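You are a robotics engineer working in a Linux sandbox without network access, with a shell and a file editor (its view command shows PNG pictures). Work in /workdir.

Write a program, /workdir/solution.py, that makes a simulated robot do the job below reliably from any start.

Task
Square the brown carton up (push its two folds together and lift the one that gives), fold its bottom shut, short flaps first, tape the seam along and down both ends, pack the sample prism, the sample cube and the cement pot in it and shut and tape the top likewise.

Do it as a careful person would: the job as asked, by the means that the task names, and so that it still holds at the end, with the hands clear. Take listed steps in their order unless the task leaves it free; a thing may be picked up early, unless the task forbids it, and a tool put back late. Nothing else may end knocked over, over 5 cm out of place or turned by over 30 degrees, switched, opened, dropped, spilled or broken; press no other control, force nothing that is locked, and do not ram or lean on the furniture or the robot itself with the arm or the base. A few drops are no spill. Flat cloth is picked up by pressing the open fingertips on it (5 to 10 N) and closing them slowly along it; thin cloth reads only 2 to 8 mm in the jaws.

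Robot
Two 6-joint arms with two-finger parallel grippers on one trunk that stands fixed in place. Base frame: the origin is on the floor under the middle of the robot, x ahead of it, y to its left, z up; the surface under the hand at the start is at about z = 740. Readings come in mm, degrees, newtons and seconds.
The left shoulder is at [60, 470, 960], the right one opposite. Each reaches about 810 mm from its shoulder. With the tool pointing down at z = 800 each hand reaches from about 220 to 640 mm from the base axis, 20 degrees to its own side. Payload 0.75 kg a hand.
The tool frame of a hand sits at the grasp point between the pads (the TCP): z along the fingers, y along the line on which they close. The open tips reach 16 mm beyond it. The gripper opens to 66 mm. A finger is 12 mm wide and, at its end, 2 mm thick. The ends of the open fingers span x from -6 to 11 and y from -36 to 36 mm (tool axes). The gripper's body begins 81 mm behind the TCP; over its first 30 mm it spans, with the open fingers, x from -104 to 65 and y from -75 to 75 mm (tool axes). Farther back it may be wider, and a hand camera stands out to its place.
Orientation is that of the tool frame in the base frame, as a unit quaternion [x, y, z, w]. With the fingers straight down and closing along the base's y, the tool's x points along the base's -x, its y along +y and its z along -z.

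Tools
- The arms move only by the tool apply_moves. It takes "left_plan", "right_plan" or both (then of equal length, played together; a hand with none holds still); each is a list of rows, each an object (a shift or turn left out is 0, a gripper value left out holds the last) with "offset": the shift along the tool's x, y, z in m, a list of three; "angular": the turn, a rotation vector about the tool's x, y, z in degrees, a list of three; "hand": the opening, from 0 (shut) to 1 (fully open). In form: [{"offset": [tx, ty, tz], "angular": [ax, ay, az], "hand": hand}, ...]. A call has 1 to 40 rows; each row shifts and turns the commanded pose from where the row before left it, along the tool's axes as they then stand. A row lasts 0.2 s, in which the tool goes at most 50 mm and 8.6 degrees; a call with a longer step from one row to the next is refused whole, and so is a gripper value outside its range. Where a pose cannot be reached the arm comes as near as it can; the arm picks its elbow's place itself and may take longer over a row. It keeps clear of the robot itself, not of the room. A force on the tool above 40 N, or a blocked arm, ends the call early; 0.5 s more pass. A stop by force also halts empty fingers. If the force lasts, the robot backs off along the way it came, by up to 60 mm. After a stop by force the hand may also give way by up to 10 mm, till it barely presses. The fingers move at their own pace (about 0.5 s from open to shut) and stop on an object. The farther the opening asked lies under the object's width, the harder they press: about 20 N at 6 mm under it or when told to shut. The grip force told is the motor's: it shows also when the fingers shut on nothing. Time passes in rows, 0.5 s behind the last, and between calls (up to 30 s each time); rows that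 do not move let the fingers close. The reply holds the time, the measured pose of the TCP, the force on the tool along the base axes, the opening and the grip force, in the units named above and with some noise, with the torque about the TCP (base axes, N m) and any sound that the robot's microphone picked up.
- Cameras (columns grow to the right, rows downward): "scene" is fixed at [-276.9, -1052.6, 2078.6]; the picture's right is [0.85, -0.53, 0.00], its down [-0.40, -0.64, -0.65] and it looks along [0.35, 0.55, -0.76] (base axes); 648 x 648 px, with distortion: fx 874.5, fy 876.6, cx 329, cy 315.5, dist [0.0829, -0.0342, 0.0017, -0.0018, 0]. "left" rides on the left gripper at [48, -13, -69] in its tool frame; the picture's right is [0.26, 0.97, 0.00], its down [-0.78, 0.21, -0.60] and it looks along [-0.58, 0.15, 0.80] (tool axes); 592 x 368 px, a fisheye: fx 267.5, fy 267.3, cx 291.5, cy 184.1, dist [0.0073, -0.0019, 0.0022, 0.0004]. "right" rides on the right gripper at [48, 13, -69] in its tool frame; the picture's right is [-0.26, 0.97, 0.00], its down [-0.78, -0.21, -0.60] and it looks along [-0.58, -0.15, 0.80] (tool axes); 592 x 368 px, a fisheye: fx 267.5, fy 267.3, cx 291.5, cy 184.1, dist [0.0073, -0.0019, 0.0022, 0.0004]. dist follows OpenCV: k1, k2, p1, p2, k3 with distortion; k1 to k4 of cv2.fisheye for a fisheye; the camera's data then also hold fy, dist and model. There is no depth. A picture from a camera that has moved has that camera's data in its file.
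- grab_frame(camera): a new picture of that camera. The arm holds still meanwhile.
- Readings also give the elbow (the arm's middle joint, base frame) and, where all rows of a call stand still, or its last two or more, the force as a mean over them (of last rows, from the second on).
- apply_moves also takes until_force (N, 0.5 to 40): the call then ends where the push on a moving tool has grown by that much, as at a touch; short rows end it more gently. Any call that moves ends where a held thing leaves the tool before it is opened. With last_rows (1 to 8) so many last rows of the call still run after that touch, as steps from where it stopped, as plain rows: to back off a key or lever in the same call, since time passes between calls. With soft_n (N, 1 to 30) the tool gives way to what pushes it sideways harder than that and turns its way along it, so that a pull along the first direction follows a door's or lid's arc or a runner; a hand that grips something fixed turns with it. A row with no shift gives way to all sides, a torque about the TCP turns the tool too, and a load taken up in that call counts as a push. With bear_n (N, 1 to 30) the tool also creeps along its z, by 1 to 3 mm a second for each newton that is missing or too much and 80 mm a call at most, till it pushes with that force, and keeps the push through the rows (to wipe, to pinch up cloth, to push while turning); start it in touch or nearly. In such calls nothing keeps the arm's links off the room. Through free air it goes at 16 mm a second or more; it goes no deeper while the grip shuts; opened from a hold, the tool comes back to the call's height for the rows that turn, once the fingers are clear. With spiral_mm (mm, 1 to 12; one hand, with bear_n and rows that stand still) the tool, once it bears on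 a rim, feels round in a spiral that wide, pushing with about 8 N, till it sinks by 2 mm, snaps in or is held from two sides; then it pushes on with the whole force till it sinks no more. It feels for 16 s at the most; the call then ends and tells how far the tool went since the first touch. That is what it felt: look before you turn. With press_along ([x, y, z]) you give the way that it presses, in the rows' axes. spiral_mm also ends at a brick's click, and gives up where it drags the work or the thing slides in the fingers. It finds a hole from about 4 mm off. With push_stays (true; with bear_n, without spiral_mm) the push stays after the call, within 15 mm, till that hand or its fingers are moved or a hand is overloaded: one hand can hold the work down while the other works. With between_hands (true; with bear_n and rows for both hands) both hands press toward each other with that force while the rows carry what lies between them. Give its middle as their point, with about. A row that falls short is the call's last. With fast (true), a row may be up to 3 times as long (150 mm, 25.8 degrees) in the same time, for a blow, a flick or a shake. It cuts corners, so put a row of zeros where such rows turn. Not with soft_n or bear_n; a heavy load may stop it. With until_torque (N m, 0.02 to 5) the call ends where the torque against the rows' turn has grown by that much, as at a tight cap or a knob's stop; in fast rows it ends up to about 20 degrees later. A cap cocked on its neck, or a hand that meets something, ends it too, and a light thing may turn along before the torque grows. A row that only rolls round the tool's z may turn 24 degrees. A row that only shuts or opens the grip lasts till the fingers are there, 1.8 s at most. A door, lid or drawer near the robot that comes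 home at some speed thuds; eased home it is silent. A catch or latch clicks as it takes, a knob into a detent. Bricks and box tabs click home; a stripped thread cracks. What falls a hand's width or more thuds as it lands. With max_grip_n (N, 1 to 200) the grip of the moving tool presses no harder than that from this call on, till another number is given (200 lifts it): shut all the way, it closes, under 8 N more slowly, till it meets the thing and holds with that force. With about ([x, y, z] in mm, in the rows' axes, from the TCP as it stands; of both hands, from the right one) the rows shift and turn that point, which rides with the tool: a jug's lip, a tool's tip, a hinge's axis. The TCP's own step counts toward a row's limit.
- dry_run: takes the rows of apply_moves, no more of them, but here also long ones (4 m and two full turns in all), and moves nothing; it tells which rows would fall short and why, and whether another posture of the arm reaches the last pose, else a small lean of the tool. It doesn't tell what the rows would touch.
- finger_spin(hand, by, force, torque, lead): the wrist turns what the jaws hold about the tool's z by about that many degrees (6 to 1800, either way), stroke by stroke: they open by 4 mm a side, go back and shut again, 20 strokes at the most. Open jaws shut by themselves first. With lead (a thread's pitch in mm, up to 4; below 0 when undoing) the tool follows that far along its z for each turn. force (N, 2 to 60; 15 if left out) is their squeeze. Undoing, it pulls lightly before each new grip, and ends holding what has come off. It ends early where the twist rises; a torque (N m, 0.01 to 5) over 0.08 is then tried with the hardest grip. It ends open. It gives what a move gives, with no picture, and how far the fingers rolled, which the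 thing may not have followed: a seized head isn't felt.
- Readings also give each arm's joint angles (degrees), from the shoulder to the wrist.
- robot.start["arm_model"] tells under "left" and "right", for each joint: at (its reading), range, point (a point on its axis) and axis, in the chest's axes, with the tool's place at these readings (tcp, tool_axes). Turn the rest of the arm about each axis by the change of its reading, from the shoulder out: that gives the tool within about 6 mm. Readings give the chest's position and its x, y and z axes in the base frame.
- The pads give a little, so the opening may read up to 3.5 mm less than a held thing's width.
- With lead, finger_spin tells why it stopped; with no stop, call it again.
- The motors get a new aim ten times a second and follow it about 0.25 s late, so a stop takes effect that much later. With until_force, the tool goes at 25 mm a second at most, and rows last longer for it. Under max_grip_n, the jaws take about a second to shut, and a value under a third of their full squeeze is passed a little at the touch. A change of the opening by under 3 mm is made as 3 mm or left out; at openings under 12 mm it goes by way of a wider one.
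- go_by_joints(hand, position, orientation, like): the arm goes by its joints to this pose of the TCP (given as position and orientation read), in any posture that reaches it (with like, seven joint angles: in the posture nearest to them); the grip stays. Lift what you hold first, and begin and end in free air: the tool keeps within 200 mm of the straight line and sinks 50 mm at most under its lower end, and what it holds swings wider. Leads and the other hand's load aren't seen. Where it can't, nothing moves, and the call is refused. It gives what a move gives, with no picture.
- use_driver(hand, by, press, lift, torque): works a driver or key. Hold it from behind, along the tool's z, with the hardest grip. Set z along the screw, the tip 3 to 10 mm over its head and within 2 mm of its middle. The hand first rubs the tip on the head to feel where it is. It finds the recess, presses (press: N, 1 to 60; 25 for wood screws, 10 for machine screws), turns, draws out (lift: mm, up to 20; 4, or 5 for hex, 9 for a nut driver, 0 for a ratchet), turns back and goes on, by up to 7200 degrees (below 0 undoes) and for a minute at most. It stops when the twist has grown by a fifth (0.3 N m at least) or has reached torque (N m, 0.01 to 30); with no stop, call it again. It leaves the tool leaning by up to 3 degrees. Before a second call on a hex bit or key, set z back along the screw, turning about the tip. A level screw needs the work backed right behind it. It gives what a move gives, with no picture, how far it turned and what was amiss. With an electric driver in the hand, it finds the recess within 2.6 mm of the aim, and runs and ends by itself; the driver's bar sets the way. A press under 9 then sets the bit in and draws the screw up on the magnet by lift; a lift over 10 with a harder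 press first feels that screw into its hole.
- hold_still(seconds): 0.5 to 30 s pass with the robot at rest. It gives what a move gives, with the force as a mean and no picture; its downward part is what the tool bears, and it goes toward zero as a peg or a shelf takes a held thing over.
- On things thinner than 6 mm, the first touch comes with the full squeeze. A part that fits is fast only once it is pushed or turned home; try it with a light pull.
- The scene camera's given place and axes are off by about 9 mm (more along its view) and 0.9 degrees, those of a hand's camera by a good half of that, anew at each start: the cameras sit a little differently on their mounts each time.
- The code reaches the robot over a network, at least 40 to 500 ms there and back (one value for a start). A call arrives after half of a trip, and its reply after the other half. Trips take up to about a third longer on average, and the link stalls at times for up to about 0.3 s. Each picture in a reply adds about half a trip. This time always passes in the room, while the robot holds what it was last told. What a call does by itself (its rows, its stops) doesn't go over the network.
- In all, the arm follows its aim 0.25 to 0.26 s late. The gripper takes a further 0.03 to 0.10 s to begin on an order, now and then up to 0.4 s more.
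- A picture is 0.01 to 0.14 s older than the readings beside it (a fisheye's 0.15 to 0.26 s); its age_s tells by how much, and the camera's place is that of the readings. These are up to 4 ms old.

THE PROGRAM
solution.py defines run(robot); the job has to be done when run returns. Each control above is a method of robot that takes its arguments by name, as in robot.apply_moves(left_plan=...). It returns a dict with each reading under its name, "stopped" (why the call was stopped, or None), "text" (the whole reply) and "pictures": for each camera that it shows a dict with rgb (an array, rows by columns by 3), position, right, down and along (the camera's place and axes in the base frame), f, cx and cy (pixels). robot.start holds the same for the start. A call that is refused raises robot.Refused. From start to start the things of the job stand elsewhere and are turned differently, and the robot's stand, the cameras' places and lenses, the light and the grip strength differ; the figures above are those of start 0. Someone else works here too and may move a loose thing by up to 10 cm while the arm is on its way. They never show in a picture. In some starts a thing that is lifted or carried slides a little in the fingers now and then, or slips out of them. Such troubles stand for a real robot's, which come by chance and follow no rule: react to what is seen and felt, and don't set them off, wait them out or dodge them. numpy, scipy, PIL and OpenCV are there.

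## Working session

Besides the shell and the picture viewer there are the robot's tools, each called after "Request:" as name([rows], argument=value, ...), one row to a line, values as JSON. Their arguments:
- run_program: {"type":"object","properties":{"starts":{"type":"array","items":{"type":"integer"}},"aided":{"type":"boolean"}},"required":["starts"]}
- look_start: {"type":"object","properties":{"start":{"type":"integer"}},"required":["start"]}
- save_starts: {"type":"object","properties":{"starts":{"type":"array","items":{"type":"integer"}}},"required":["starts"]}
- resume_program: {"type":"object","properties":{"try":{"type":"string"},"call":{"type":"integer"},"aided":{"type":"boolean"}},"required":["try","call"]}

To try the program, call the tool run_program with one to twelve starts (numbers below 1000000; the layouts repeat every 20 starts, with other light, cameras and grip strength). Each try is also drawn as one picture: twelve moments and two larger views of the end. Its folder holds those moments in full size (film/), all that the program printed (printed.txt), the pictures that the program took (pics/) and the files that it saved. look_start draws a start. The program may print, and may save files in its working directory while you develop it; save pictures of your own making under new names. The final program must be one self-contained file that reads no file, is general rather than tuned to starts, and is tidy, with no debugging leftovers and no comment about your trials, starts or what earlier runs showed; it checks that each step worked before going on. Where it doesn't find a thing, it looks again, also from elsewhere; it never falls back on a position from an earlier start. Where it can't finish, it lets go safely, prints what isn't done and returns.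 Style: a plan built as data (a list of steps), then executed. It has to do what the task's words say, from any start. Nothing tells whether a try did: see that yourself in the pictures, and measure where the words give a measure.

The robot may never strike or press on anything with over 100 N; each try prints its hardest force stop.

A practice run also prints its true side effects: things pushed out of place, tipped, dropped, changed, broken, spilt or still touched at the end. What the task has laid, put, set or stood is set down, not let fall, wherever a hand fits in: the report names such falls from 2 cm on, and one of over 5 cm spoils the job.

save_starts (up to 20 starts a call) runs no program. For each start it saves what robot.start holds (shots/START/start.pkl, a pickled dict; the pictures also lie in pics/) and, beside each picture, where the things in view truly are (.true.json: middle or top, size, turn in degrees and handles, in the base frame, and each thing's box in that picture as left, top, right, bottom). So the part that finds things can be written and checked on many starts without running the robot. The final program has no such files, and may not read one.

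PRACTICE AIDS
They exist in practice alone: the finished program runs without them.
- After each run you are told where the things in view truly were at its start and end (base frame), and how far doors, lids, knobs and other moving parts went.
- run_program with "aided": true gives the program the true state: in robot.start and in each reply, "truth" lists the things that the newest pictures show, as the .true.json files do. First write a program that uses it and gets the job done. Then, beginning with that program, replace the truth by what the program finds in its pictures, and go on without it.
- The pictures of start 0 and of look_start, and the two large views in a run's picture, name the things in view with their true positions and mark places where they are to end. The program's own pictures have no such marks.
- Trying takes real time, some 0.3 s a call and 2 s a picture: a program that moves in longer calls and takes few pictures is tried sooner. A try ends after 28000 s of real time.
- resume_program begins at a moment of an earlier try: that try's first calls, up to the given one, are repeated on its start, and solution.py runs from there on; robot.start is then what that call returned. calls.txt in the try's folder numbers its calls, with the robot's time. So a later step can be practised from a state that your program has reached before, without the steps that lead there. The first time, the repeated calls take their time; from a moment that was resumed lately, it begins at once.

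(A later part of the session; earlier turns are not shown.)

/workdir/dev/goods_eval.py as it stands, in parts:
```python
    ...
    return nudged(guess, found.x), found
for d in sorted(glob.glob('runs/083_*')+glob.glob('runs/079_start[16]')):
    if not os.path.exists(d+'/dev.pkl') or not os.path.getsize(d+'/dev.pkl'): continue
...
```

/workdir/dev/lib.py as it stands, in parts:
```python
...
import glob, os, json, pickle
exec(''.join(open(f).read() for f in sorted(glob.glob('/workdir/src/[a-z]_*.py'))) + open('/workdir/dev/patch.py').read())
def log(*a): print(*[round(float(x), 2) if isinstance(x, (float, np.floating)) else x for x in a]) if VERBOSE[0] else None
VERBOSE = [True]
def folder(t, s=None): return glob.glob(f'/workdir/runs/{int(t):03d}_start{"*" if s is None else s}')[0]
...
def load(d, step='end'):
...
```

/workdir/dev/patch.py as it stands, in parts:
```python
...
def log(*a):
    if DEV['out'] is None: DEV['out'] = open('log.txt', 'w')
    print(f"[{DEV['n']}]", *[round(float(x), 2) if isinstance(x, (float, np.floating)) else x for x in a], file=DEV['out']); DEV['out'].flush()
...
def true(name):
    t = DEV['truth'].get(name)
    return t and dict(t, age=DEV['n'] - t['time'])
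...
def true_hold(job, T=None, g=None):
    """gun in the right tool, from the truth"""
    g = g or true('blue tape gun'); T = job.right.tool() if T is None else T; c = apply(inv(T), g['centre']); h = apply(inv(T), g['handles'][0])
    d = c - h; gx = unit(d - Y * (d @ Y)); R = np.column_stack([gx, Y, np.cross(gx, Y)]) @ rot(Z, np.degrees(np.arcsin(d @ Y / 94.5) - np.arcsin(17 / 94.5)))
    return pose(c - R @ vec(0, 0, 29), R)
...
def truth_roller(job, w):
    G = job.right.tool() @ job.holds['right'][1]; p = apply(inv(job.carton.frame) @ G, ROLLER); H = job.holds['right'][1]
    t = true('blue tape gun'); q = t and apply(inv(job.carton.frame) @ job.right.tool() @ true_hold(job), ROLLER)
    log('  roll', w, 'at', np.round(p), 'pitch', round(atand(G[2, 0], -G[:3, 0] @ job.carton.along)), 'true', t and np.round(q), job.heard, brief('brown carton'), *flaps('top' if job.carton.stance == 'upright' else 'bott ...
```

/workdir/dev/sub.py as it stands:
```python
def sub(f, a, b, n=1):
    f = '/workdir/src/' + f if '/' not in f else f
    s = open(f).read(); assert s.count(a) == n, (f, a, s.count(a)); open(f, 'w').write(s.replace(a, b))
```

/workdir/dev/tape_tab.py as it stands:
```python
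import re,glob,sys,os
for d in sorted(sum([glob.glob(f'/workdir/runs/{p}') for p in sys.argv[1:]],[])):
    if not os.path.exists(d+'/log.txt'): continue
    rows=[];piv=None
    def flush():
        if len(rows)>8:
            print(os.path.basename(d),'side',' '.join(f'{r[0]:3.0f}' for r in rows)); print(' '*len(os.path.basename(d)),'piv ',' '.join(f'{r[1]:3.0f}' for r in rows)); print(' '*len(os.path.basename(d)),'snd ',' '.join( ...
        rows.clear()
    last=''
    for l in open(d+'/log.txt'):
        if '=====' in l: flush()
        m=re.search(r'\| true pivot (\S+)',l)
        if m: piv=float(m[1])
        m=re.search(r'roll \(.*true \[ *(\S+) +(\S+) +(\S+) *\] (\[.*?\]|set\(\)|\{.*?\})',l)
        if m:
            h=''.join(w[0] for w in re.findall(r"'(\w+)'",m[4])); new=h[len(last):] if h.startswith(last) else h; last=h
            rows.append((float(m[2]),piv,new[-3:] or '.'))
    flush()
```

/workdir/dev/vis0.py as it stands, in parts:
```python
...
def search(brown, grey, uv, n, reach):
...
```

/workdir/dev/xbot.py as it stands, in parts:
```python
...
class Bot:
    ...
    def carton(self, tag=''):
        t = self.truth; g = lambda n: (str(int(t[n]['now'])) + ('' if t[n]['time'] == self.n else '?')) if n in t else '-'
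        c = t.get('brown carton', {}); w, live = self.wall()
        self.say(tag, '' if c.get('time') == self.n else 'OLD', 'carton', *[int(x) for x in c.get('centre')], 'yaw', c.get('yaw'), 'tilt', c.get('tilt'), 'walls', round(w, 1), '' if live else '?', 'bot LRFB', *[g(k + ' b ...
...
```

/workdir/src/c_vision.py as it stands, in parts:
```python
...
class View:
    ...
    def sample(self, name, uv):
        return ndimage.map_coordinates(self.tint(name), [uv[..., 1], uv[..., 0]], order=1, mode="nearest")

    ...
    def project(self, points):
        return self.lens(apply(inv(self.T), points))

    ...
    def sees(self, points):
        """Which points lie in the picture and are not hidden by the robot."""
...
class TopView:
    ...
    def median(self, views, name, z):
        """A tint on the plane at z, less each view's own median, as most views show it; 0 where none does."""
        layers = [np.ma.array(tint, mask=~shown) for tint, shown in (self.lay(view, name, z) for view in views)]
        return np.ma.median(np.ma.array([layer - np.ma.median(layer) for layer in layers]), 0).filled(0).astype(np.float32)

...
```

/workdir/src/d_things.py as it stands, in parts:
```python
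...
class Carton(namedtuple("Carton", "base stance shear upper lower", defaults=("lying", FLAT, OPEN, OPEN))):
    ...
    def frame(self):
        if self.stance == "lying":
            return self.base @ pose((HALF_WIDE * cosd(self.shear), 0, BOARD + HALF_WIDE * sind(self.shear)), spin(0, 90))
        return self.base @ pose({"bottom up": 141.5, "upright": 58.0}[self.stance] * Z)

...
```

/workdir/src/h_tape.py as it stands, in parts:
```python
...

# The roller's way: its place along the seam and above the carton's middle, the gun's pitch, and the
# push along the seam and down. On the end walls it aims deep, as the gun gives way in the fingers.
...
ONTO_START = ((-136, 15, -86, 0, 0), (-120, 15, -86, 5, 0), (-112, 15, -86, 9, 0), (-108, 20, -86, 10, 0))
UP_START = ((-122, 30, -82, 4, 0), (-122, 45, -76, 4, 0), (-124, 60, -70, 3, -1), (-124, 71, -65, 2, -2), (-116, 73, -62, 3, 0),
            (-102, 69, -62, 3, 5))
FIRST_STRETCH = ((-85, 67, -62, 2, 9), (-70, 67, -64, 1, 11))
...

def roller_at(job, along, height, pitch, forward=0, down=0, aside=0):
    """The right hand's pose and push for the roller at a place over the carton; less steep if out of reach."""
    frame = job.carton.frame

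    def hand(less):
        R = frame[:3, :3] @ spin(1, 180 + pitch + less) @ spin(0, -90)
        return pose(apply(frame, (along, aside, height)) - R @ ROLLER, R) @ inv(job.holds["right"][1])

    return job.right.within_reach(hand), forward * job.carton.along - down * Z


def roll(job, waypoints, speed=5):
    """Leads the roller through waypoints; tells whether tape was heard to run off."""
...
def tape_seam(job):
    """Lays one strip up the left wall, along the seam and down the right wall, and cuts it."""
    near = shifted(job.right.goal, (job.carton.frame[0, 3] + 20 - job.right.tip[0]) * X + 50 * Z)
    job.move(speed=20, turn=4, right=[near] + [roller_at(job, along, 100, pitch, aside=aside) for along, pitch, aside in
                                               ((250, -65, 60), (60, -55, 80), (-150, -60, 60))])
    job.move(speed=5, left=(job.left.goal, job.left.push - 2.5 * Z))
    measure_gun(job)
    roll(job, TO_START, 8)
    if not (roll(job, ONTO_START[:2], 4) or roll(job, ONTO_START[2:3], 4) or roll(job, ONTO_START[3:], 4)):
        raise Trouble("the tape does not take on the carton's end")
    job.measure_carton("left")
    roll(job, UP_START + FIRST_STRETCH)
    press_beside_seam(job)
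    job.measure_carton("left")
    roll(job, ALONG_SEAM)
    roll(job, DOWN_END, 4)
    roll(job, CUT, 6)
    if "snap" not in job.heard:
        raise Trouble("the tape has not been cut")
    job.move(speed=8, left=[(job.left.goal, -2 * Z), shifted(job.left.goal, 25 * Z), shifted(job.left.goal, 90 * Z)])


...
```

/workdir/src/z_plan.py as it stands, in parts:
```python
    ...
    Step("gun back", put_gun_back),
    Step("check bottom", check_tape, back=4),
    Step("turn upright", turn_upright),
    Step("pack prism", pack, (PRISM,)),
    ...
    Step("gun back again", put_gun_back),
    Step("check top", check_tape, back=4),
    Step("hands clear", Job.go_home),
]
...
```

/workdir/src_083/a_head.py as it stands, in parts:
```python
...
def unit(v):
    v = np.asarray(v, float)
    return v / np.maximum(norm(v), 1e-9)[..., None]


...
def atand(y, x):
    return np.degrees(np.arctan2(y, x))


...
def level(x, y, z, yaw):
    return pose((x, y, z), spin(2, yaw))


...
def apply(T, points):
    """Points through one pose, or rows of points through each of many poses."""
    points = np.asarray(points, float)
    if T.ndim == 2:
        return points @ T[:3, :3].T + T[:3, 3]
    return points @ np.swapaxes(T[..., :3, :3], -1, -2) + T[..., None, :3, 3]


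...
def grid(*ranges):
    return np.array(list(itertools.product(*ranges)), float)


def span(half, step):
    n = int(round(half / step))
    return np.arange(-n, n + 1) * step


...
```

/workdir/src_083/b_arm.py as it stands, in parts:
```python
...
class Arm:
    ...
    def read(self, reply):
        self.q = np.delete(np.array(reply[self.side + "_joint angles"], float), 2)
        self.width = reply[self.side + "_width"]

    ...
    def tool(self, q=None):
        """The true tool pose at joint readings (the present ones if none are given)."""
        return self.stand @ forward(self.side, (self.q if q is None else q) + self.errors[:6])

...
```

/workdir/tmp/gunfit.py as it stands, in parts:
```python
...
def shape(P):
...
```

```bash
cd /workdir && cat > /tmp/e.py <<'E'
exec(open('/workdir/dev/sub.py').read())
sub('h_tape.py','''UP_START = ((-122, 30, -82, 4, 0), (-122, 45, -76, 4, 0), (-124, 60, -70, 3, -1), (-124, 71, -65, 2, -2), (-116, 73, -62, 3, 0),
            (-102, 69, -62, 3, 5))''','''UP_START = ((-122, 30, -82, 4, 0), (-122, 43, -77, 4, 0), (-128, 51, -73, 2.5, 0), (-133, 58, -70, 1.5, -0.5),
            (-134, 68, -66, 1, -1), (-126, 73, -63, 1, -1), (-116, 73, -62, 2, 0), (-102, 69, -62, 3, 5))''')
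sub('/workdir/dev/patch.py','''log('  roll', w, 'at',''','''log('  roll', w, f'sw {job.seat[0]:.1f}/{atand(true_hold(job)[0, 0], true_hold(job)[2, 0]):.1f} rk {job.seat[1]:.1f}' if t else '', 'at',''')
sub('/workdir/dev/tape_tab.py',"roll \\(","roll \\(")
E
python3 /tmp/e.py; dev/build from 83:14 "tape bottom#0" until "gun back"
```

```text
runs/083_start14 call 404 tape bottom
```

Request:
resume_program(try="runs/083_start14", call=404, aided=true)

```text
start 14: the program ran to its end; ended at 768 s after 161 calls; force stops 0; side effects: sp gun is still touched; picture: runs/086_start14/film.png
truly, at the start (base frame, mm): brown carton middle [400.0, -165.0, 742.0], turned -90.0 degrees; sample prism middle [536.0, 168.0, 760.0], turned -50.0 degrees; brown carton inside top [350.0, -165.0, 828.0], turned -90.0 degrees; sample cube middle [318.0, 72.0, 765.0], turned -53.0 degrees; cement pot middle [417.0, 162.0, 763.0], turned 175.0 degrees; brown carton back wall middle [400.0, -335.0, 752.0], turned to 178.0 degrees (shut 90.0, open 0.0); brown carton right wall middle [400.0, -370.0, 745.0], turned to 2.0 degrees (shut 90.0, open 0.0); brown carton back top flap middle [499.0, -335.0, 752.0], turned to 0.0 degrees (shut 90.0, open 0.0); brown carton back bottom flap middle [301.0, -335.0, 752.0], turned to 0.0 degrees (shut 90.0, open 0.0); brown carton right top flap middle [495.0, -370.0, 745.0], turned to -0.0 degrees (shut 90.0, open 0.0); brown carton right bottom flap middle [305.0, -370.0, 745.0], turned to -0.0 degrees (shut 90.0, open 0.0); brown carton left wall middle [400.0, -130.0, 749.0], turned to 2.0 degrees (shut 90.0, open 0.0); brown carton front top flap middle [499.0, -165.0, 742.0], turned to 0.0 degrees (shut 90.0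, open 0.0); brown carton front bottom flap middle [301.0, -165.0, 742.0], turned to 0.0 degrees (shut 90.0, open 0.0); brown carton left top flap middle [495.0, -130.0, 749.0], turned to 0.0 degrees (shut 90.0, open 0.0); brown carton left bottom flap middle [305.0, -130.0, 749.0], turned to 0.0 degrees (shut 90.0, open 0.0)
truly, at the end (base frame, mm): brown carton middle [247.0, -130.0, 881.0], turned -86.0 degrees; sample prism middle [489.0, 196.0, 760.0], turned -50.0 degrees; brown carton inside top [333.0, -124.0, 931.0], turned -86.0 degrees; sample cube middle [322.0, 278.0, 765.0], turned -37.0 degrees; cement pot middle [444.0, 124.0, 763.0], turned 134.0 degrees; brown carton front bottom flap middle [290.0, -127.0, 937.0], turned to 90.3 degrees (shut 90.0, open 0.0); blue tape gun middle [340.0, -479.0, 1033.0], turned 91.0 degrees; brown carton left bottom flap middle [327.0, -49.0, 933.0], turned to 90.2 degrees (shut 90.0, open 0.0); brown carton back bottom flap middle [377.0, -128.0, 937.0], turned to 89.7 degrees (shut 90.0, open 0.0); brown carton right bottom flap middle [340.0, -206.0, 933.0], turned to 90.1 degrees (shut 90.0, open 0.0); brown carton left wall middle [326.0, -6.0, 881.0], turned to 87.9 degrees (shut 90.0, open 0.0); brown carton back wall middle [420.0, -125.0, 881.0], turned to 92.1 degrees (shut 90.0, open 0.0); brown carton right wall middle [342.0, -249.0, 881.0], turned to 87.9 degrees (shut 90.0, open 0.0); brown carton front top flap middle [248.0, -130.0, 783.0], turned to 1.1 degrees (shut 90.0, open 0.0); brown carton right top flap middle [341.0, -249.0, 787.0], turned to -0.0 degrees (shut 90.0, open 0.0); brown carton back top flap middle [421.0, -125.0, 783.0], turned to -0.2 degrees (shut 90.0, open 0.0)
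truly, parts that move: brown carton back wall turns from 90 (shut) to 0 (open) degrees: 178 at the start, 45.7 to 178 on the way, 92.1 at the end; brown carton right wall turns from 90 (shut) to 0 (open) degrees: 2 at the start, 2 to 134.3 on the way, 87.9 at the end; brown carton back top flap turns from 90 (shut) to 0 (open) degrees: 0 at the start, -1.2 to 1.1 on the way, -0.2 at the end; brown carton back bottom flap turns from 90 (shut) to 0 (open) degrees: 0 at the start, -3.4 to 90.3 on the way, 89.7 at the end; brown carton right top flap turns from 90 (shut) to 0 (open) degrees: -0 at the start, -0 to -0 on the way, -0 at the end; brown carton right bottom flap turns from 90 (shut) to 0 (open) degrees: -0 at the start, -0 to 158 on the way, 90.1 at the end; brown carton left wall turns from 90 (shut) to 0 (open) degrees: 2 at the start, 2 to 134.3 on the way, 87.9 at the end; brown carton front top flap turns from 90 (shut) to 0 (open) degrees: 0 at the start, -0.6 to 2.6 on the way, 1.1 at the end
```

```bash
cd /workdir && cat > dev/r <<'E'
#!/bin/bash
# roller table of the last (or given) run folder
d=${1:-$(ls -d /workdir/runs/* | tail -1)}
grep "  roll \|  hold \|TROUBLE" $d/log.txt | python3 -c "
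import sys,re
sh=''
for l in sys.stdin:
    if '  hold ' in l: sh=re.search(r'\((\d+, [\d.]+)\) w',l)[1]; continue
    l=re.sub(r'\s+',' ',l.split(' cent ')[0]).replace('. ',' ').replace('.]',']').replace('[ ','[').replace(\"'rip'\",'r').replace(', ',',')
    print(l.split(' ',2)[2],sh)
"
E
chmod +x dev/r; dev/r
```

```text
(-156,70,-68,0,0) sw 24.2/23.2 rk -0.5 at [-154 -1 71] pitch -68 true [-152 3 70] [] 184, 0.81
(-156,40,-78,0,0) sw 24.4/23.8 rk -0.4 at [-156 -1 41] pitch -75 true [-153 1 41] [] 133, 0.68
(-156,15,-86,0,0) sw 24.2/23.3 rk -0.4 at [-156 3 17] pitch -77 true [-152 6 18] [] 132, 0.67
(-136,15,-86,0,0) sw 24.1/22.8 rk -0.4 at [-136 -1 16] pitch -80 true [-134 4 15] [] 131, 0.69
(-120,15,-86,5,0) sw 24.5/23.5 rk 3.7 at [-131 1 15] pitch -78 true [-131 3 14] [r] 98, 0.51
(-122,30,-82,4,0) sw 24.1/22.7 rk 5.3 at [-130 2 27] pitch -77 true [-130 6 26] [r] 97, 0.51
(-122,43,-77,4,0) sw 23.9/22.5 rk 5.4 at [-130 -3 42] pitch -75 true [-128 2 41] [r,r] 98, 0.52
(-128,51,-73,2.5,0) sw 23.6/23.2 rk 5.1 at [-130 -0 49] pitch -73 true [-130 2 48] [r,r] 116, 0.58
(-133,58,-70,1.5,-0.5) sw 23.6/22.6 rk 3.9 at [-128 3 59] pitch -71 true [-128 7 58] [r,r] 137, 0.7
(-134,68,-66,1,-1) sw 24.0/22.5 rk 1.1 at [-125 2 68] pitch -68 true [-124 7 67] [r,r] 163, 0.79
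(-126,73,-63,1,-1) sw 23.8/23.0 rk 0.0 at [-122 6 73] pitch -64 true [-120 10 71] [r,r] 134, 0.78
(-116,73,-62,2,0) sw 23.8/22.8 rk 0.1 at [-110 9 73] pitch -62 true [-108 13 72] [r,r] 133, 0.79
(-102,69,-62,3,5) sw 23.0/21.4 rk 0.0 at [-95 14 71] pitch -62 true [-93 19 69] [r,r] 122, 0.71
(-85,67,-62,2,9) sw 20.9/19.6 rk 2.8 at [-94 13 70] pitch -59 true [-93 18 69] [r,r] 99, 0.61
(-70,67,-64,1,11) sw 18.3/17.4 rk 5.6 at [-79 14 69] pitch -61 true [-77 17 69] [r,r] 104, 0.6
(-40,66,-62,0,11) sw 17.4/17.5 rk 5.5 at [-47 1 70] pitch -61 true [-47 -0 69] ['snap',r] 95, 0.51
(0,66,-60,0,10) sw 17.5/17.5 rk 5.6 at [-9 -2 69] pitch -59 true [-9 -4 68] ['snap',r,r,r] 84, 0.55
(40,66,-58,0,9) sw 19.0/17.9 rk 6.0 at [30 -7 70] pitch -56 true [32 -4 68] ['snap',r,r,r,r,r] 92, 0.61
(75,67,-52,0,7) sw 19.2/17.2 rk 6.1 at [68 -1 70] pitch -51 true [71 6 68] ['snap',r,r,r,r,r,r,r] 70, 0.67
(100,70,-45,0,4) sw 19.1/17.0 rk 6.0 at [100 -0 70] pitch -45 true [103 6 68] [r] 78, 0.59
(112,70,-38,0,4) sw 18.8/17.7 rk 5.8 at [111 2 69] pitch -38 true [113 5 68] [r,r] 133, 0.69
(124,69,-35,0,3) sw 18.6/17.7 rk 5.8 at [123 1 69] pitch -35 true [125 3 68] [r,r] 108, 0.6
(132,67,-35,0,2) sw 17.2/17.1 rk -4.5 at [163 6 37] pitch -46 true [162 6 36] [r,r] 118, 0.63
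(139,62,-35,0,1) sw 17.5/16.7 rk -4.2 at [140 -1 59] pitch -35 true [140 1 57] [r,r] 159, 0.69
(141,54,-35,0,0) sw 17.4/16.9 rk -4.3 at [141 0 53] pitch -35 true [142 1 52] [r,r] 165, 0.68
(137,52,-35,-3,0) sw 17.5/17.0 rk -6.1 at [142 1 47] pitch -37 true [142 2 45] [r,r] 143, 0.68
(133,52,-35,-5,0) sw 16.9/16.9 rk -7.0 at [141 6 46] pitch -37 true [141 5 44] [r,r,r] 138, 0.61
(131,52,-35,-6,0) sw 16.9/16.0 rk -7.0 at [139 6 47] pitch -36 true [139 7 46] [r,r,r] 142, 0.63
(131,44,-35,-6,0) sw 17.0/16.5 rk -7.0 at [139 7 41] pitch -36 true [137 7 41] [r,r,r] 166, 0.67
(131,32,-35,-6,0) sw 17.0/16.2 rk -7.0 at [139 8 29] pitch -36 true [137 9 27] [r,r,r,r] 167, 0.66
(131,18,-35,-6,0) sw 17.1/16.4 rk -7.0 at [138 8 15] pitch -36 true [137 9 15] [r,r,r,r,r] 159, 0.67
(131,4,-35,-6,0) sw 17.1/16.6 rk -7.0 at [138 9 1] pitch -36 true [138 9 -0] [r,r,r,r,r] 161, 0.67
(134,4,-42,-3,0) sw 16.8/16.8 rk -7.0 at [138 8 2] pitch -43 true [137 7 1] [] 134, 0.65
(134,4,-50,-3,0) sw 17.0/16.4 rk -7.0 at [139 5 2] pitch -51 true [138 6 0] ['snap'] 136, 0.65
(134,4,-57,-3,0) sw 18.3/16.5 rk -6.9 at [142 3 4] pitch -58 true [140 8 1] ['snap'] 83, 0.6
(170,0,-50,0,0) sw 17.1/17.1 rk -6.8 at [170 4 -2] pitch -50 true [169 3 -4] ['snap'] 127, 0.66
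(300,12,-50,0,0) sw 17.2/16.3 rk -6.7 at [299 1 13] pitch -50 true [298 2 11] ['snap'] 141, 0.72
```

```bash
cd /workdir && ls runs/086_start14/film | tail -3; python3 -c "
import cv2,glob
f=sorted(glob.glob('runs/086_start14/film/*'))
for x in f[-3:]: print(x,cv2.imread(x).shape)
print(cv2.imread('runs/086_start14/film.png').shape)"
```

```text
09_734s.png
10_746s.png
11_768s.png
runs/086_start14/film/09_734s.png (400, 640, 3)
runs/086_start14/film/10_746s.png (400, 640, 3)
runs/086_start14/film/11_768s.png (400, 640, 3)
(1000, 1280, 3)
```

```bash
cd /workdir && cat > /tmp/v2.py <<'E'
exec(open('/workdir/dev/lib.py').read())
im=cv2.imread('runs/086_start14/film.png')
job,views=load(folder(86,14),'')
v=[v for v in views if v.camera=='scene'][-1]
c=v.project(job.carton.frame[None,:3,3])[0].astype(int)
a=cv2.resize(v.rgb[c[1]-110:c[1]+70,c[0]-110:c[0]+110,::-1],None,fx=2.2,fy=2.2,interpolation=cv2.INTER_CUBIC)
b=im[600:1000,0:1280]
out=np.zeros((800,1280,3),np.uint8); out[:400]=b; out[400:400+a.shape[0],:a.shape[1]]=a
cv2.imwrite('tmp/s.png',out)
E
python3 /tmp/v2.py
```

```text
(no output)
```

View /workdir/tmp/s.png

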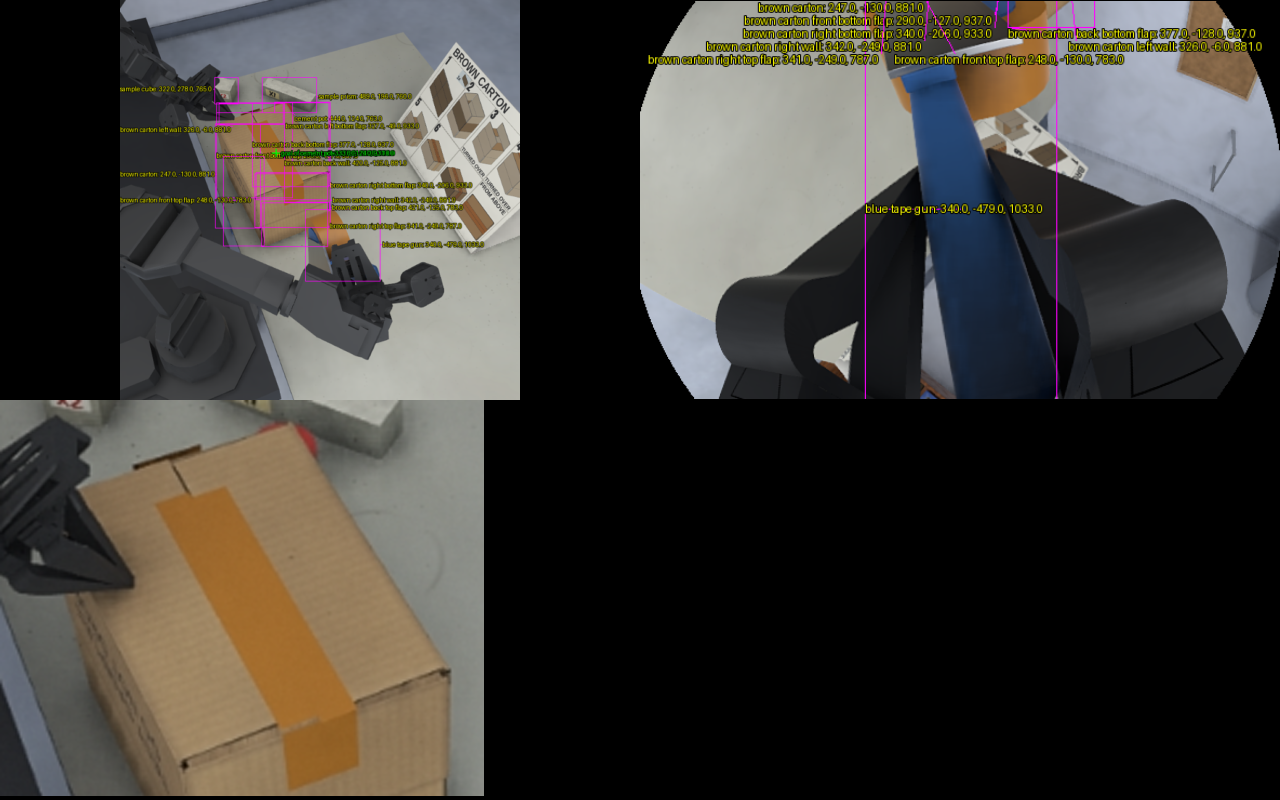

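```bash
cd /workdir && cat > /tmp/e.py <<'E'
exec(open('/workdir/dev/sub.py').read())
s=open('/workdir/src/h_tape.py').read()
a=s.index("# The roller's way"); b=s.index('def roller_at')
s=s[:a]+'''# The roller's way: its place along the seam and above the carton's middle, the gun's pitch, the push along
# the seam and down, and a shift aside. On the end walls it aims deep, as the gun gives way in the fingers.
TO_START = ((-156, 70, -68), (-156, 40, -78), (-156, 15, -86), (-136, 15, -86))
ONTO_START = ((-120, 15, -86, 5), (-112, 15, -86, 9), (-108, 20, -86, 10))
UP_START = ((-122, 30, -82, 4), (-122, 43, -77, 4), (-126, 52, -73, 3), (-133, 58, -70, 1.5), (-136, 68, -66), (-122, 74, -63))
FIRST_STRETCH = ((-113, 70, -62, 0, 1), (-113, 67, -62, 0, 6), (-105, 67, -62, 1, 9), (-88, 67, -62, 1, 10), (-68, 67, -64, 1, 11))
ALONG_SEAM = ((-40, 66, -62, 1, 11), (0, 66, -60, 1, 10), (40, 66, -58, 1, 9), (75, 67, -52, 0, 7), (100, 69, -45, 0, 5))
OVER_END = ((112, 69, -38, 0, 4), (122, 69, -35, 0, 3), (128, 70, -35, 0, 1), (138, 68, -35), (141, 54, -35))
DOWN_END = ((137, 52, -35, -3, 0, -2), (133, 52, -35, -5, 0, -5), (131, 52, -35, -6, 0, -6), (131, 44, -35, -6, 0, -6),
            (131, 32, -35, -6, 0, -6), (131, 18, -35, -6, 0, -6), (131, 4, -35, -6, 0, -6))
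CUT = ((134, 4, -42, -3, 0, -4), (134, 4, -50, -3, 0, -4), (134, 4, -57, -3, 0, -4), (170, 0, -50), (300, 12, -50))


'''+s[b:]
open('/workdir/src/h_tape.py','w').write(s)
sub('h_tape.py','''    if not (roll(job, ONTO_START[:2], 4) or roll(job, ONTO_START[2:3], 4) or roll(job, ONTO_START[3:], 4)):''','''    if not any(roll(job, [waypoint], 4) for waypoint in ONTO_START):''')
sub('h_tape.py','''roll(job, DOWN_END, 4)''','''roll(job, OVER_END + DOWN_END, 4)''')
sub('/workdir/dev/patch.py','''q = t and apply(inv(job.carton.frame) @ job.right.tool() @ true_hold(job), ROLLER)''','''c = true('inside top'); C = level(*c['centre'][:2], job.carton.frame[2, 3], (c['yaw'] + 180) % 180 - 180) if c else job.carton.frame
    q = t and apply(inv(C) @ job.right.tool() @ true_hold(job), ROLLER)''')
E
python3 /tmp/e.py; dev/build from 83:14 "tape bottom#0" until "gun back"
```

```text
runs/083_start14 call 404 tape bottom
```

Request:
resume_program(try="runs/083_start14", call=404, aided=true)

```text
start 14: the program ran to its end; ended at 770 s after 165 calls; force stops 0; side effects: sp gun is still touched; picture: runs/087_start14/film.png
truly, at the start (base frame, mm): brown carton middle [400.0, -165.0, 742.0], turned -90.0 degrees; sample prism middle [536.0, 168.0, 760.0], turned -50.0 degrees; brown carton inside top [350.0, -165.0, 828.0], turned -90.0 degrees; sample cube middle [318.0, 72.0, 765.0], turned -53.0 degrees; cement pot middle [417.0, 162.0, 763.0], turned 175.0 degrees; brown carton back wall middle [400.0, -335.0, 752.0], turned to 178.0 degrees (shut 90.0, open 0.0); brown carton right wall middle [400.0, -370.0, 745.0], turned to 2.0 degrees (shut 90.0, open 0.0); brown carton back top flap middle [499.0, -335.0, 752.0], turned to 0.0 degrees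 (shut 90.0, open 0.0); brown carton back bottom flap middle [301.0, -335.0, 752.0], turned to 0.0 degrees (shut 90.0, open 0.0); brown carton right top flap middle [495.0, -370.0, 745.0], turned to -0.0 degrees (shut 90.0, open 0.0); brown carton right bottom flap middle [305.0, -370.0, 745.0], turned to -0.0 degrees (shut 90.0, open 0.0); brown carton left wall middle [400.0, -130.0, 749.0], turned to 2.0 degrees (shut 90.0, open 0.0); brown carton front top flap middle [499.0, -165.0, 742.0], turned to 0.0 degrees (shut 90.0, open 0.0); brown carton front bottom flap middle [301.0, -165.0, 742.0], turned to 0.0 degrees (shut 90.0, open 0.0); brown carton left top flap middle [495.0, -130.0, 749.0], turned to 0.0 degrees (shut 90.0, open 0.0); brown carton left bottom flap middle [305.0, -130.0, 749.0], turned to 0.0 degrees (shut 90.0, open 0.0)
truly, at the end (base frame, mm): brown carton middle [249.0, -130.0, 881.0], turned -87.0 degrees; sample prism middle [489.0, 196.0, 760.0], turned -50.0 degrees; brown carton inside top [336.0, -125.0, 931.0], turned -87.0 degrees; sample cube middle [322.0, 278.0, 765.0], turned -37.0 degrees; cement pot middle [444.0, 124.0, 763.0], turned 134.0 degrees; brown carton front bottom flap middle [292.0, -127.0, 937.0], turned to 90.3 degrees (shut 90.0, open 0.0); blue tape gun middle [342.0, -479.0, 1032.0], turned 92.0 degrees; brown carton left bottom flap middle [330.0, -49.0, 933.0], turned to 90.4 degrees (shut 90.0, open 0.0); brown carton back bottom flap middle [379.0, -128.0, 937.0], turned to 89.8 degrees (shut 90.0, open 0.0); brown carton right bottom flap middle [342.0, -206.0, 933.0], turned to 90.2 degrees (shut 90.0, open 0.0); brown carton left wall middle [329.0, -6.0, 881.0], turned to 87.9 degrees (shut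 90.0, open 0.0); brown carton back wall middle [423.0, -126.0, 881.0], turned to 92.1 degrees (shut 90.0, open 0.0); brown carton right wall middle [343.0, -249.0, 881.0], turned to 87.9 degrees (shut 90.0, open 0.0); brown carton front top flap middle [249.0, -130.0, 783.0], turned to -0.1 degrees (shut 90.0, open 0.0); brown carton right top flap middle [343.0, -249.0, 787.0], turned to -0.0 degrees (shut 90.0, open 0.0); brown carton back top flap middle [422.0, -126.0, 783.0], turned to 1.1 degrees (shut 90.0, open 0.0)
truly, parts that move: brown carton back wall turns from 90 (shut) to 0 (open) degrees: 178 at the start, 92.1 to 178 on the way, 92.1 at the end; brown carton right wall turns from 90 (shut) to 0 (open) degrees: 2 at the start, 2 to 87.9 on the way, 87.9 at the end; brown carton back top flap turns from 90 (shut) to 0 (open) degrees: 0 at the start, -0.4 to 1.1 on the way, 1.1 at the end; brown carton back bottom flap turns from 90 (shut) to 0 (open) degrees: 0 at the start, 0 to 90.3 on the way, 89.8 at the end; brown carton right top flap turns from 90 (shut) to 0 (open) degrees: -0 at the start, -0 to -0 on the way, -0 at the end; brown carton right bottom flap turns from 90 (shut) to 0 (open) degrees: -0 at the start, -0 to 90.4 on the way, 90.2 at the end; brown carton left wall turns from 90 (shut) to 0 (open) degrees: 2 at the start, 2 to 87.9 on the way, 87.9 at the end; brown carton front top flap turns from 90 (shut) to 0 (open) degrees: 0 at the start, -0.1 to 1.8 on the way, -0.1 at the end
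```

```bash
cd /workdir && dev/r
```

```text
(-156,70,-68) sw 24.4/23.2 rk -0.4 at [-153 -0 71] pitch -68 true [-151 3 71] [] 167, 0.74
(-156,40,-78) sw 24.3/23.7 rk -0.4 at [-155 1 41] pitch -75 true [-152 2 41] [] 130, 0.66
(-156,15,-86) sw 24.3/23.5 rk -0.2 at [-156 1 15] pitch -77 true [-151 3 16] [] 133, 0.68
(-136,15,-86) sw 24.2/23.6 rk -0.3 at [-137 1 13] pitch -80 true [-134 2 14] [] 134, 0.69
(-120,15,-86,5) sw 24.4/23.5 rk 3.8 at [-132 1 9] pitch -78 true [-130 4 8] [r] 98, 0.52
(-122,30,-82,4) sw 23.9/22.8 rk 5.5 at [-132 3 28] pitch -76 true [-131 6 27] [r] 97, 0.5
(-122,43,-77,4) sw 23.9/23.1 rk 5.7 at [-132 -3 42] pitch -75 true [-131 -1 42] [r,r] 97, 0.51
(-126,52,-73,3) sw 23.6/22.8 rk 5.2 at [-131 -2 51] pitch -73 true [-129 1 50] [r,r] 106, 0.54
(-133,58,-70,1.5) sw 23.6/22.6 rk 4.7 at [-129 3 57] pitch -71 true [-128 5 57] [r,r] 124, 0.64
(-136,68,-66) sw 23.4/21.9 rk 1.0 at [-127 -1 66] pitch -69 true [-128 4 65] [r,r] 153, 0.74
(-122,74,-63) sw 23.6/22.6 rk 0.2 at [-119 1 73] pitch -64 true [-119 4 72] [r,r] 143, 0.83
(-113,70,-62,0,1) sw 23.6/22.0 rk 0.3 at [-117 -1 73] pitch -61 true [-114 4 72] [r,r] 141, 0.86
(-113,67,-62,0,6) sw 23.7/22.4 rk 0.2 at [-114 -1 70] pitch -62 true [-113 3 69] [r,r,r] 137, 0.82
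(-105,67,-62,1,9) sw 23.8/22.6 rk 1.6 at [-114 -1 70] pitch -60 true [-113 3 69] [r,r,r] 119, 0.72
(-88,67,-62,1,10) sw 23.1/22.0 rk 4.5 at [-101 -1 69] pitch -58 true [-100 2 68] [r,r,r] 100, 0.6
(-68,67,-64,1,11) sw 22.8/22.0 rk 5.4 at [-75 -4 68] pitch -62 true [-74 -3 69] [r,r,r,r] 107, 0.64
(-40,66,-62,1,11) sw 22.2/22.0 rk 5.4 at [-45 -0 69] pitch -61 true [-44 -1 68] [r] 114, 0.58
(0,66,-60,1,10) sw 22.0/21.4 rk 5.5 at [-6 -0 68] pitch -59 true [-5 -0 68] [r,r,r] 85, 0.53
(40,66,-58,1,9) sw 22.2/22.2 rk 5.6 at [36 1 69] pitch -57 true [36 -0 68] [r,r,r,r] 73, 0.51
(75,67,-52,0,7) sw 23.3/22.0 rk 5.9 at [70 -6 69] pitch -51 true [71 -2 69] [r,r,r,r,r,r] 74, 0.69
(100,69,-45,0,5) sw 23.3/21.8 rk 5.8 at [98 0 69] pitch -45 true [101 4 68] [r,r,r,r,r,r,r] 89, 0.66
(112,69,-38,0,4) sw 22.9/21.3 rk 5.8 at [113 1 69] pitch -38 true [115 4 68] [r] 113, 0.67
(122,69,-35,0,3) sw 23.0/21.6 rk 5.7 at [122 -0 69] pitch -35 true [124 2 69] [r] 125, 0.67
(128,70,-35,0,1) sw 21.9/21.0 rk -2.3 at [152 4 48] pitch -43 true [152 5 47] [r] 126, 0.69
(138,68,-35) sw 22.4/21.4 rk -2.2 at [139 -1 68] pitch -35 true [140 0 67] [r] 145, 0.65
(141,54,-35) sw 22.4/21.7 rk -2.1 at [142 2 55] pitch -35 true [143 2 54] [r] 156, 0.68
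(137,52,-35,-3,0,-2) sw 22.0/21.2 rk -3.1 at [140 2 48] pitch -36 true [142 2 48] [r] 144, 0.66
(133,52,-35,-5,0,-5) sw 20.3/19.8 rk -6.6 at [141 1 43] pitch -38 true [141 0 43] [r,r] 126, 0.57
(131,52,-35,-6,0,-6) sw 19.9/19.3 rk -7.0 at [139 -1 47] pitch -36 true [139 -2 47] [r,r] 130, 0.56
(131,44,-35,-6,0,-6) sw 20.1/19.4 rk -6.9 at [138 -1 41] pitch -36 true [139 -1 41] [r,r] 155, 0.61
(131,32,-35,-6,0,-6) sw 20.1/19.5 rk -6.9 at [138 1 30] pitch -36 true [138 -0 29] [r,r,r] 162, 0.64
(131,18,-35,-6,0,-6) sw 20.2/19.1 rk -6.8 at [138 1 16] pitch -36 true [138 2 15] [r,r,r,r] 147, 0.63
(131,4,-35,-6,0,-6) sw 20.2/19.0 rk -6.9 at [138 1 2] pitch -36 true [137 2 3] [r,r,r,r] 153, 0.65
(134,4,-42,-3,0,-4) sw 20.0/18.9 rk -6.9 at [139 3 2] pitch -43 true [138 4 2] [] 118, 0.58
(134,4,-50,-3,0,-4) sw 20.0/19.5 rk -6.9 at [140 1 3] pitch -51 true [140 1 1] ['snap'] 125, 0.61
(134,4,-57,-3,0,-4) sw 21.6/19.5 rk -6.4 at [142 -3 4] pitch -58 true [143 2 1] ['snap'] 76, 0.68
(170,0,-50) sw 20.1/19.9 rk -6.8 at [174 7 -1] pitch -51 true [172 5 -2] ['snap'] 106, 0.57
(300,12,-50) sw 20.3/19.6 rk -6.6 at [300 0 12] pitch -50 true [300 -0 10] ['snap'] 130, 0.66
```

```bash
cd /workdir && cat > /tmp/v2.py <<'E'
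exec(open('/workdir/dev/lib.py').read())
VERBOSE[0]=False
def shows(carton, views):
    stations = [(-HALF_LONG - BOARD, TOP - d) for d in (32, 22, 12)] + [(a, TOP) for a in span(108, 18)] + [(HALF_LONG + BOARD, TOP - d) for d in (12, 22, 32)]
    out=[]
    for v in views:
        row=[]
        for along, height in stations:
            pts = apply(carton.frame, grid((along,), np.r_[span(14, 2), span(8,2) - 44, span(8,2) + 44], (height,)))
            normal = Z if height == TOP else np.sign(along) * carton.along
            if v.sees(pts).all() and unit(v.T[:3,3]-pts[7]) @ normal > 0.2:
                t = v.sample('brown', v.project(pts)); row.append(f'{100*(np.median(t[:15]) - np.median(t[15:])):3.0f}')
            else: row.append('  .')
        out.append(v.camera[0]+' '+''.join(row))
    return out
for d in sorted(glob.glob('runs/083_*')+glob.glob('runs/079_start[16]')):
    for step,nxt in (('check bottom','turn upright'),('check top','hands clear')):
        try: job,views=load(d,nxt)
        except Exception: continue
        vs=[v for v in views if v.step==step][-3:]
        if vs: print(d[5:],step[6:]); print('\n'.join(shows(job.carton,vs)))
job,views=load(folder(86,14),''); print('\n'.join(shows(job.carton,[v for v in views if v.camera=='scene'][-1:])))
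E
python3 /tmp/v2.py; sed -n 1,75p src/c_vision.py | grep -n "def tint" -A22
```

```text
079_start1 bottom
s   .  .  .  .  .  .  .  .  .  .  .  .  .  .  .  .  .  .  .
l  15 14 15  3  1 -1 -2 -3 -4 -4 -6 -6 -9-12-14-14  .  .  .
r   .  .  .  6  6  8  9 10 12 14 16 17 18 18 18 19 21 21 21
079_start1 top
s   .  .  .  .  .  .  .  .  .  .  .  .  .  .  .  . 21 21 21
l  15 15 15  3  2  2 -1 -4 -6 -8-10-13-15-15-14-12  .  .  .
r   .  .  .  .  .  8  9 10 11 13 15 16 16 17 18 18 21 21 21
079_start6 bottom
s   .  .  . 21 21 21 21 21 -0  .  .  .  .  .  .  .  .  .  .
l  14 13 14  4  4  3  1 -3 -5 -8 -9-11-13-14-14-11  .  .  .
r   .  .  . 11 10 12 12 14 15 16 17 19 19 20 20 21 22 21 21
079_start6 top
s   .  .  . 21 21 21 21 21  .  .  .  .  .  .  .  .  .  .  .
l  15 14 14  5  3  2 -0 -3 -6 -8-10-12-13-14-14-13  .  .  .
r   .  .  . 11 11 11 12 14 15 16 17 18 19 20 20 21 21 21 21
083_start10 bottom
s   .  .  .  . 16 17 17 17 18 18 18 18 19 19 19 20  .  .  .
l  14 13 14  8  8  9  9  7  6  5  5  3  3  2  1  3  .  .  .
r   .  .  .  . 10 11 12 13 14 15 17 17 18 19 20 21 21 20 20
083_start10 top
s   9  9 10 14 14 15 15 16 16 16 17 17 17 18 18 19  .  .  .
l  14 13 14  6  6  5  3  3  1 -2 -4 -5 -6 -7 -8 -5  .  .  .
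r   .  .  .  . 11 12 13 14 16 17 18 19 20 20 20 21 20 20 20
083_start13 bottom
s   .  .  .  .  .  .  .  .  .  .  .  .  .  .  .  .  .  .  .
l  14 14 15  7  4  1 -1 -4 -6 -9-12-15-15-14-14-12  .  .  .
r   .  .  . 11  7  8 10 11 13 14 16 17 18 18 19 19 21 21 21
083_start13 top
s   .  .  .  .  .  .  .  .  .  .  .  .  .  .  .  .  .  .  .
l  15 15 15  3  3  0 -3 -5 -7-10-13-15-15-14-14-10  .  .  .
r   .  .  . 10  7  9 10 11 12 14 16 17 18 18 19 20 21 21 21
083_start14 bottom
s   .  .  . 22 22 22 24  .  .  .  .  .  .  .  .  .  .  .  .
l  13 14 13 10  9  9  9  7  5  3 -0 -2 -4 -6 -7 -8  .  .  .
r   .  .  . 13 11 12 13 14 15 17 18 18 19 19 20 20 22 21 21
083_start14 top
s   .  .  . 21 21 22 22 22 22 21 21  .  .  .  .  .  .  .  .
l  14 13 13  6  6  5  3  2  0 -1 -3 -4 -6 -8-10 -9  .  .  .
r   .  .  . 13 13 13 15 15 16 18 18 19 20 20 20 21 20 20 20
083_start8 bottom
s   .  .  .  .  .  .  .  .  .  .  .  .  .  .  .  . 21 21 21
l  15 15 15  4  2  2  1 -0 -3 -6 -8 -9-10-11-12-11  .  .  .
r   .  .  .  .  9 10 12 13 14 15 16 17 18 19 18 19 22 22 21
083_start8 top
s   .  .  .  .  .  .  .  .  .  .  .  .  .  .  .  .  0 -0  0
l  17 16 16  5  4  3  0 -2 -6 -7 -9-10-12-13-14-11  .  .  .
r   .  .  .  .  .  . 11 12 14 15 17 18 19 19 19 20  0 -0 -0
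s   .  .  . -0  3 19 19 20 20 20 20 20 20 21 20 21 22 22 22
29:    def tint(self, name):
30-        if name not in self.tints:
31-            red, green, blue = cv2.split(cv2.GaussianBlur((self.rgb * self.gains).astype(np.float32), (0, 0), 0.6))
32-            total = red + green + blue + 20
33-            self.tints[name] = {"brown": lambda: (red - blue) / total,
34-                                "orange": lambda: np.maximum((red - blue) / total - 0.15, 0),
35-                                "blue": lambda: np.maximum((blue - red) / total, 0),
36-                                "red": lambda: np.maximum((red - green) / total - 0.05, 0),
37-                                "grey": lambda: 0.5 * np.log(total),
38-                                "light": lambda: total / np.percentile(total, 75)}[name]()
39-        return self.tints[name]
40-
41-    def sample(self, name, uv):
42-        return ndimage.map_coordinates(self.tint(name), [uv[..., 1], uv[..., 0]], order=1, mode="nearest")
43-
44-    def lens(self, P):
45-        """Pixels of points in the camera's frame."""
46-        k = self.dist
47-        if self.fisheye:
48-            r = np.maximum(norm(P[..., :2]), 1e-9)
49-            t = np.minimum(np.arctan2(r, P[..., 2]), 1.6)
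50-            t2 = t * t
51-            scale = t * (1 + t2 * (k[0] + t2 * (k[1] + t2 * (k[2] + t2 * k[3])))) / r
```

```bash
cd /workdir && sed -i "s/t = v.sample('brown', v.project(pts)); row.append(f'{100\*(np.median(t\[:15\]) - np.median(t\[15:\])):3.0f}')/t = np.array([v.sample(n, v.project(pts)) for n in ('brown','grey')]); m=np.median(t[:,:15],1); row.append(f'{100*min(norm(m-np.median(t[:,15:24],1)),norm(m-np.median(t[:,24:],1))):3.0f}')/" /tmp/v2.py && python3 /tmp/v2.py | grep -v "^s   \.  \.  \.  \.  \.  \.  \.  \.  \.  \.  \.  \.  \.  \.  \.  \.  \.  \.  \.$" | awk 'NR<=8 || /start1[03]/ {c=4} /start8/ {c=4} /^s   \.  \.  \.  [0-3] / {c=1} c>0 {print; c--}' | head -40
```

```text
079_start1 bottom
l  15 15 16  6  7  7  9 11 12 12 14 16 19 24 26 25  .  .  .
r   .  .  .  6  6  8  9 10 13 14 16 18 18 19 20 20 24 24 24
079_start1 top
s   .  .  .  .  .  .  .  .  .  .  .  .  .  .  .  . 23 23 22
l  15 15 15  5  5  5  7 12 16 21 25 30 31 30 30 28  .  .  .
r   .  .  .  .  .  7  9 10 11 13 16 18 17 19 19 20 23 23 23
079_start6 bottom
s   .  .  . 23 23 23 23 23 27  .  .  .  .  .  .  .  .  .  .
l  14 13 14  6  5  5  6 11 16 19 23 26 30 32 32 26  .  .  .
r   .  .  . 10 10 12 13 14 15 17 18 19 20 20 21 22 24 24 24
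083_start10 bottom
s   .  .  .  . 17 17 18 18 18 19 19 19 19 20 20 21  .  .  .
l  14 14 14  8  8  8  9  7  6  5  5  4  4  5  5  5  .  .  .
r   .  .  .  . 10 11 12 13 15 16 17 18 20 20 21 22 23 22 22
083_start10 top
s   9  9 10 15 15 16 16 17 17 17 18 18 19 20 20 20  .  .  .
l  14 14 14  6  6  5  4  5  6  8 12 16 18 20 21 13  .  .  .
r   .  .  .  . 11 13 14 15 17 18 19 20 22 22 22 23 22 22 21
083_start13 bottom
l  15 15 15  7  5  6  9 14 18 22 26 29 29 29 29 25  .  .  .
r   .  .  .  9  7  8 10 11 13 15 17 18 19 19 20 21 23 23 23
083_start13 top
l  15 15 15  5  5  6 10 16 20 25 29 31 31 30 29 26  .  .  .
r   .  .  .  8  7  9 10 11 13 15 17 19 20 20 21 22 23 22 22
083_start14 bottom
083_start8 bottom
s   .  .  .  .  .  .  .  .  .  .  .  .  .  .  .  . 23 23 23
l  15 15 16  6  4  5  5  9 11 15 19 22 26 29 33 28  .  .  .
r   .  .  .  . 10 11 12 13 14 16 17 18 19 19 19 21 24 24 24
083_start8 top
s   .  .  .  .  .  .  .  .  .  .  .  .  .  .  .  .  0  1  1
l  17 16 17  6  6  6  6 11 16 20 25 29 32 35 36 35  .  .  .
r   .  .  .  .  .  . 11 12 14 16 18 20 20 21 21 22  1  1  0
s   .  .  .  1  4 20 20 20 21 21 22 21 21 21 21 22 24 23 23
```

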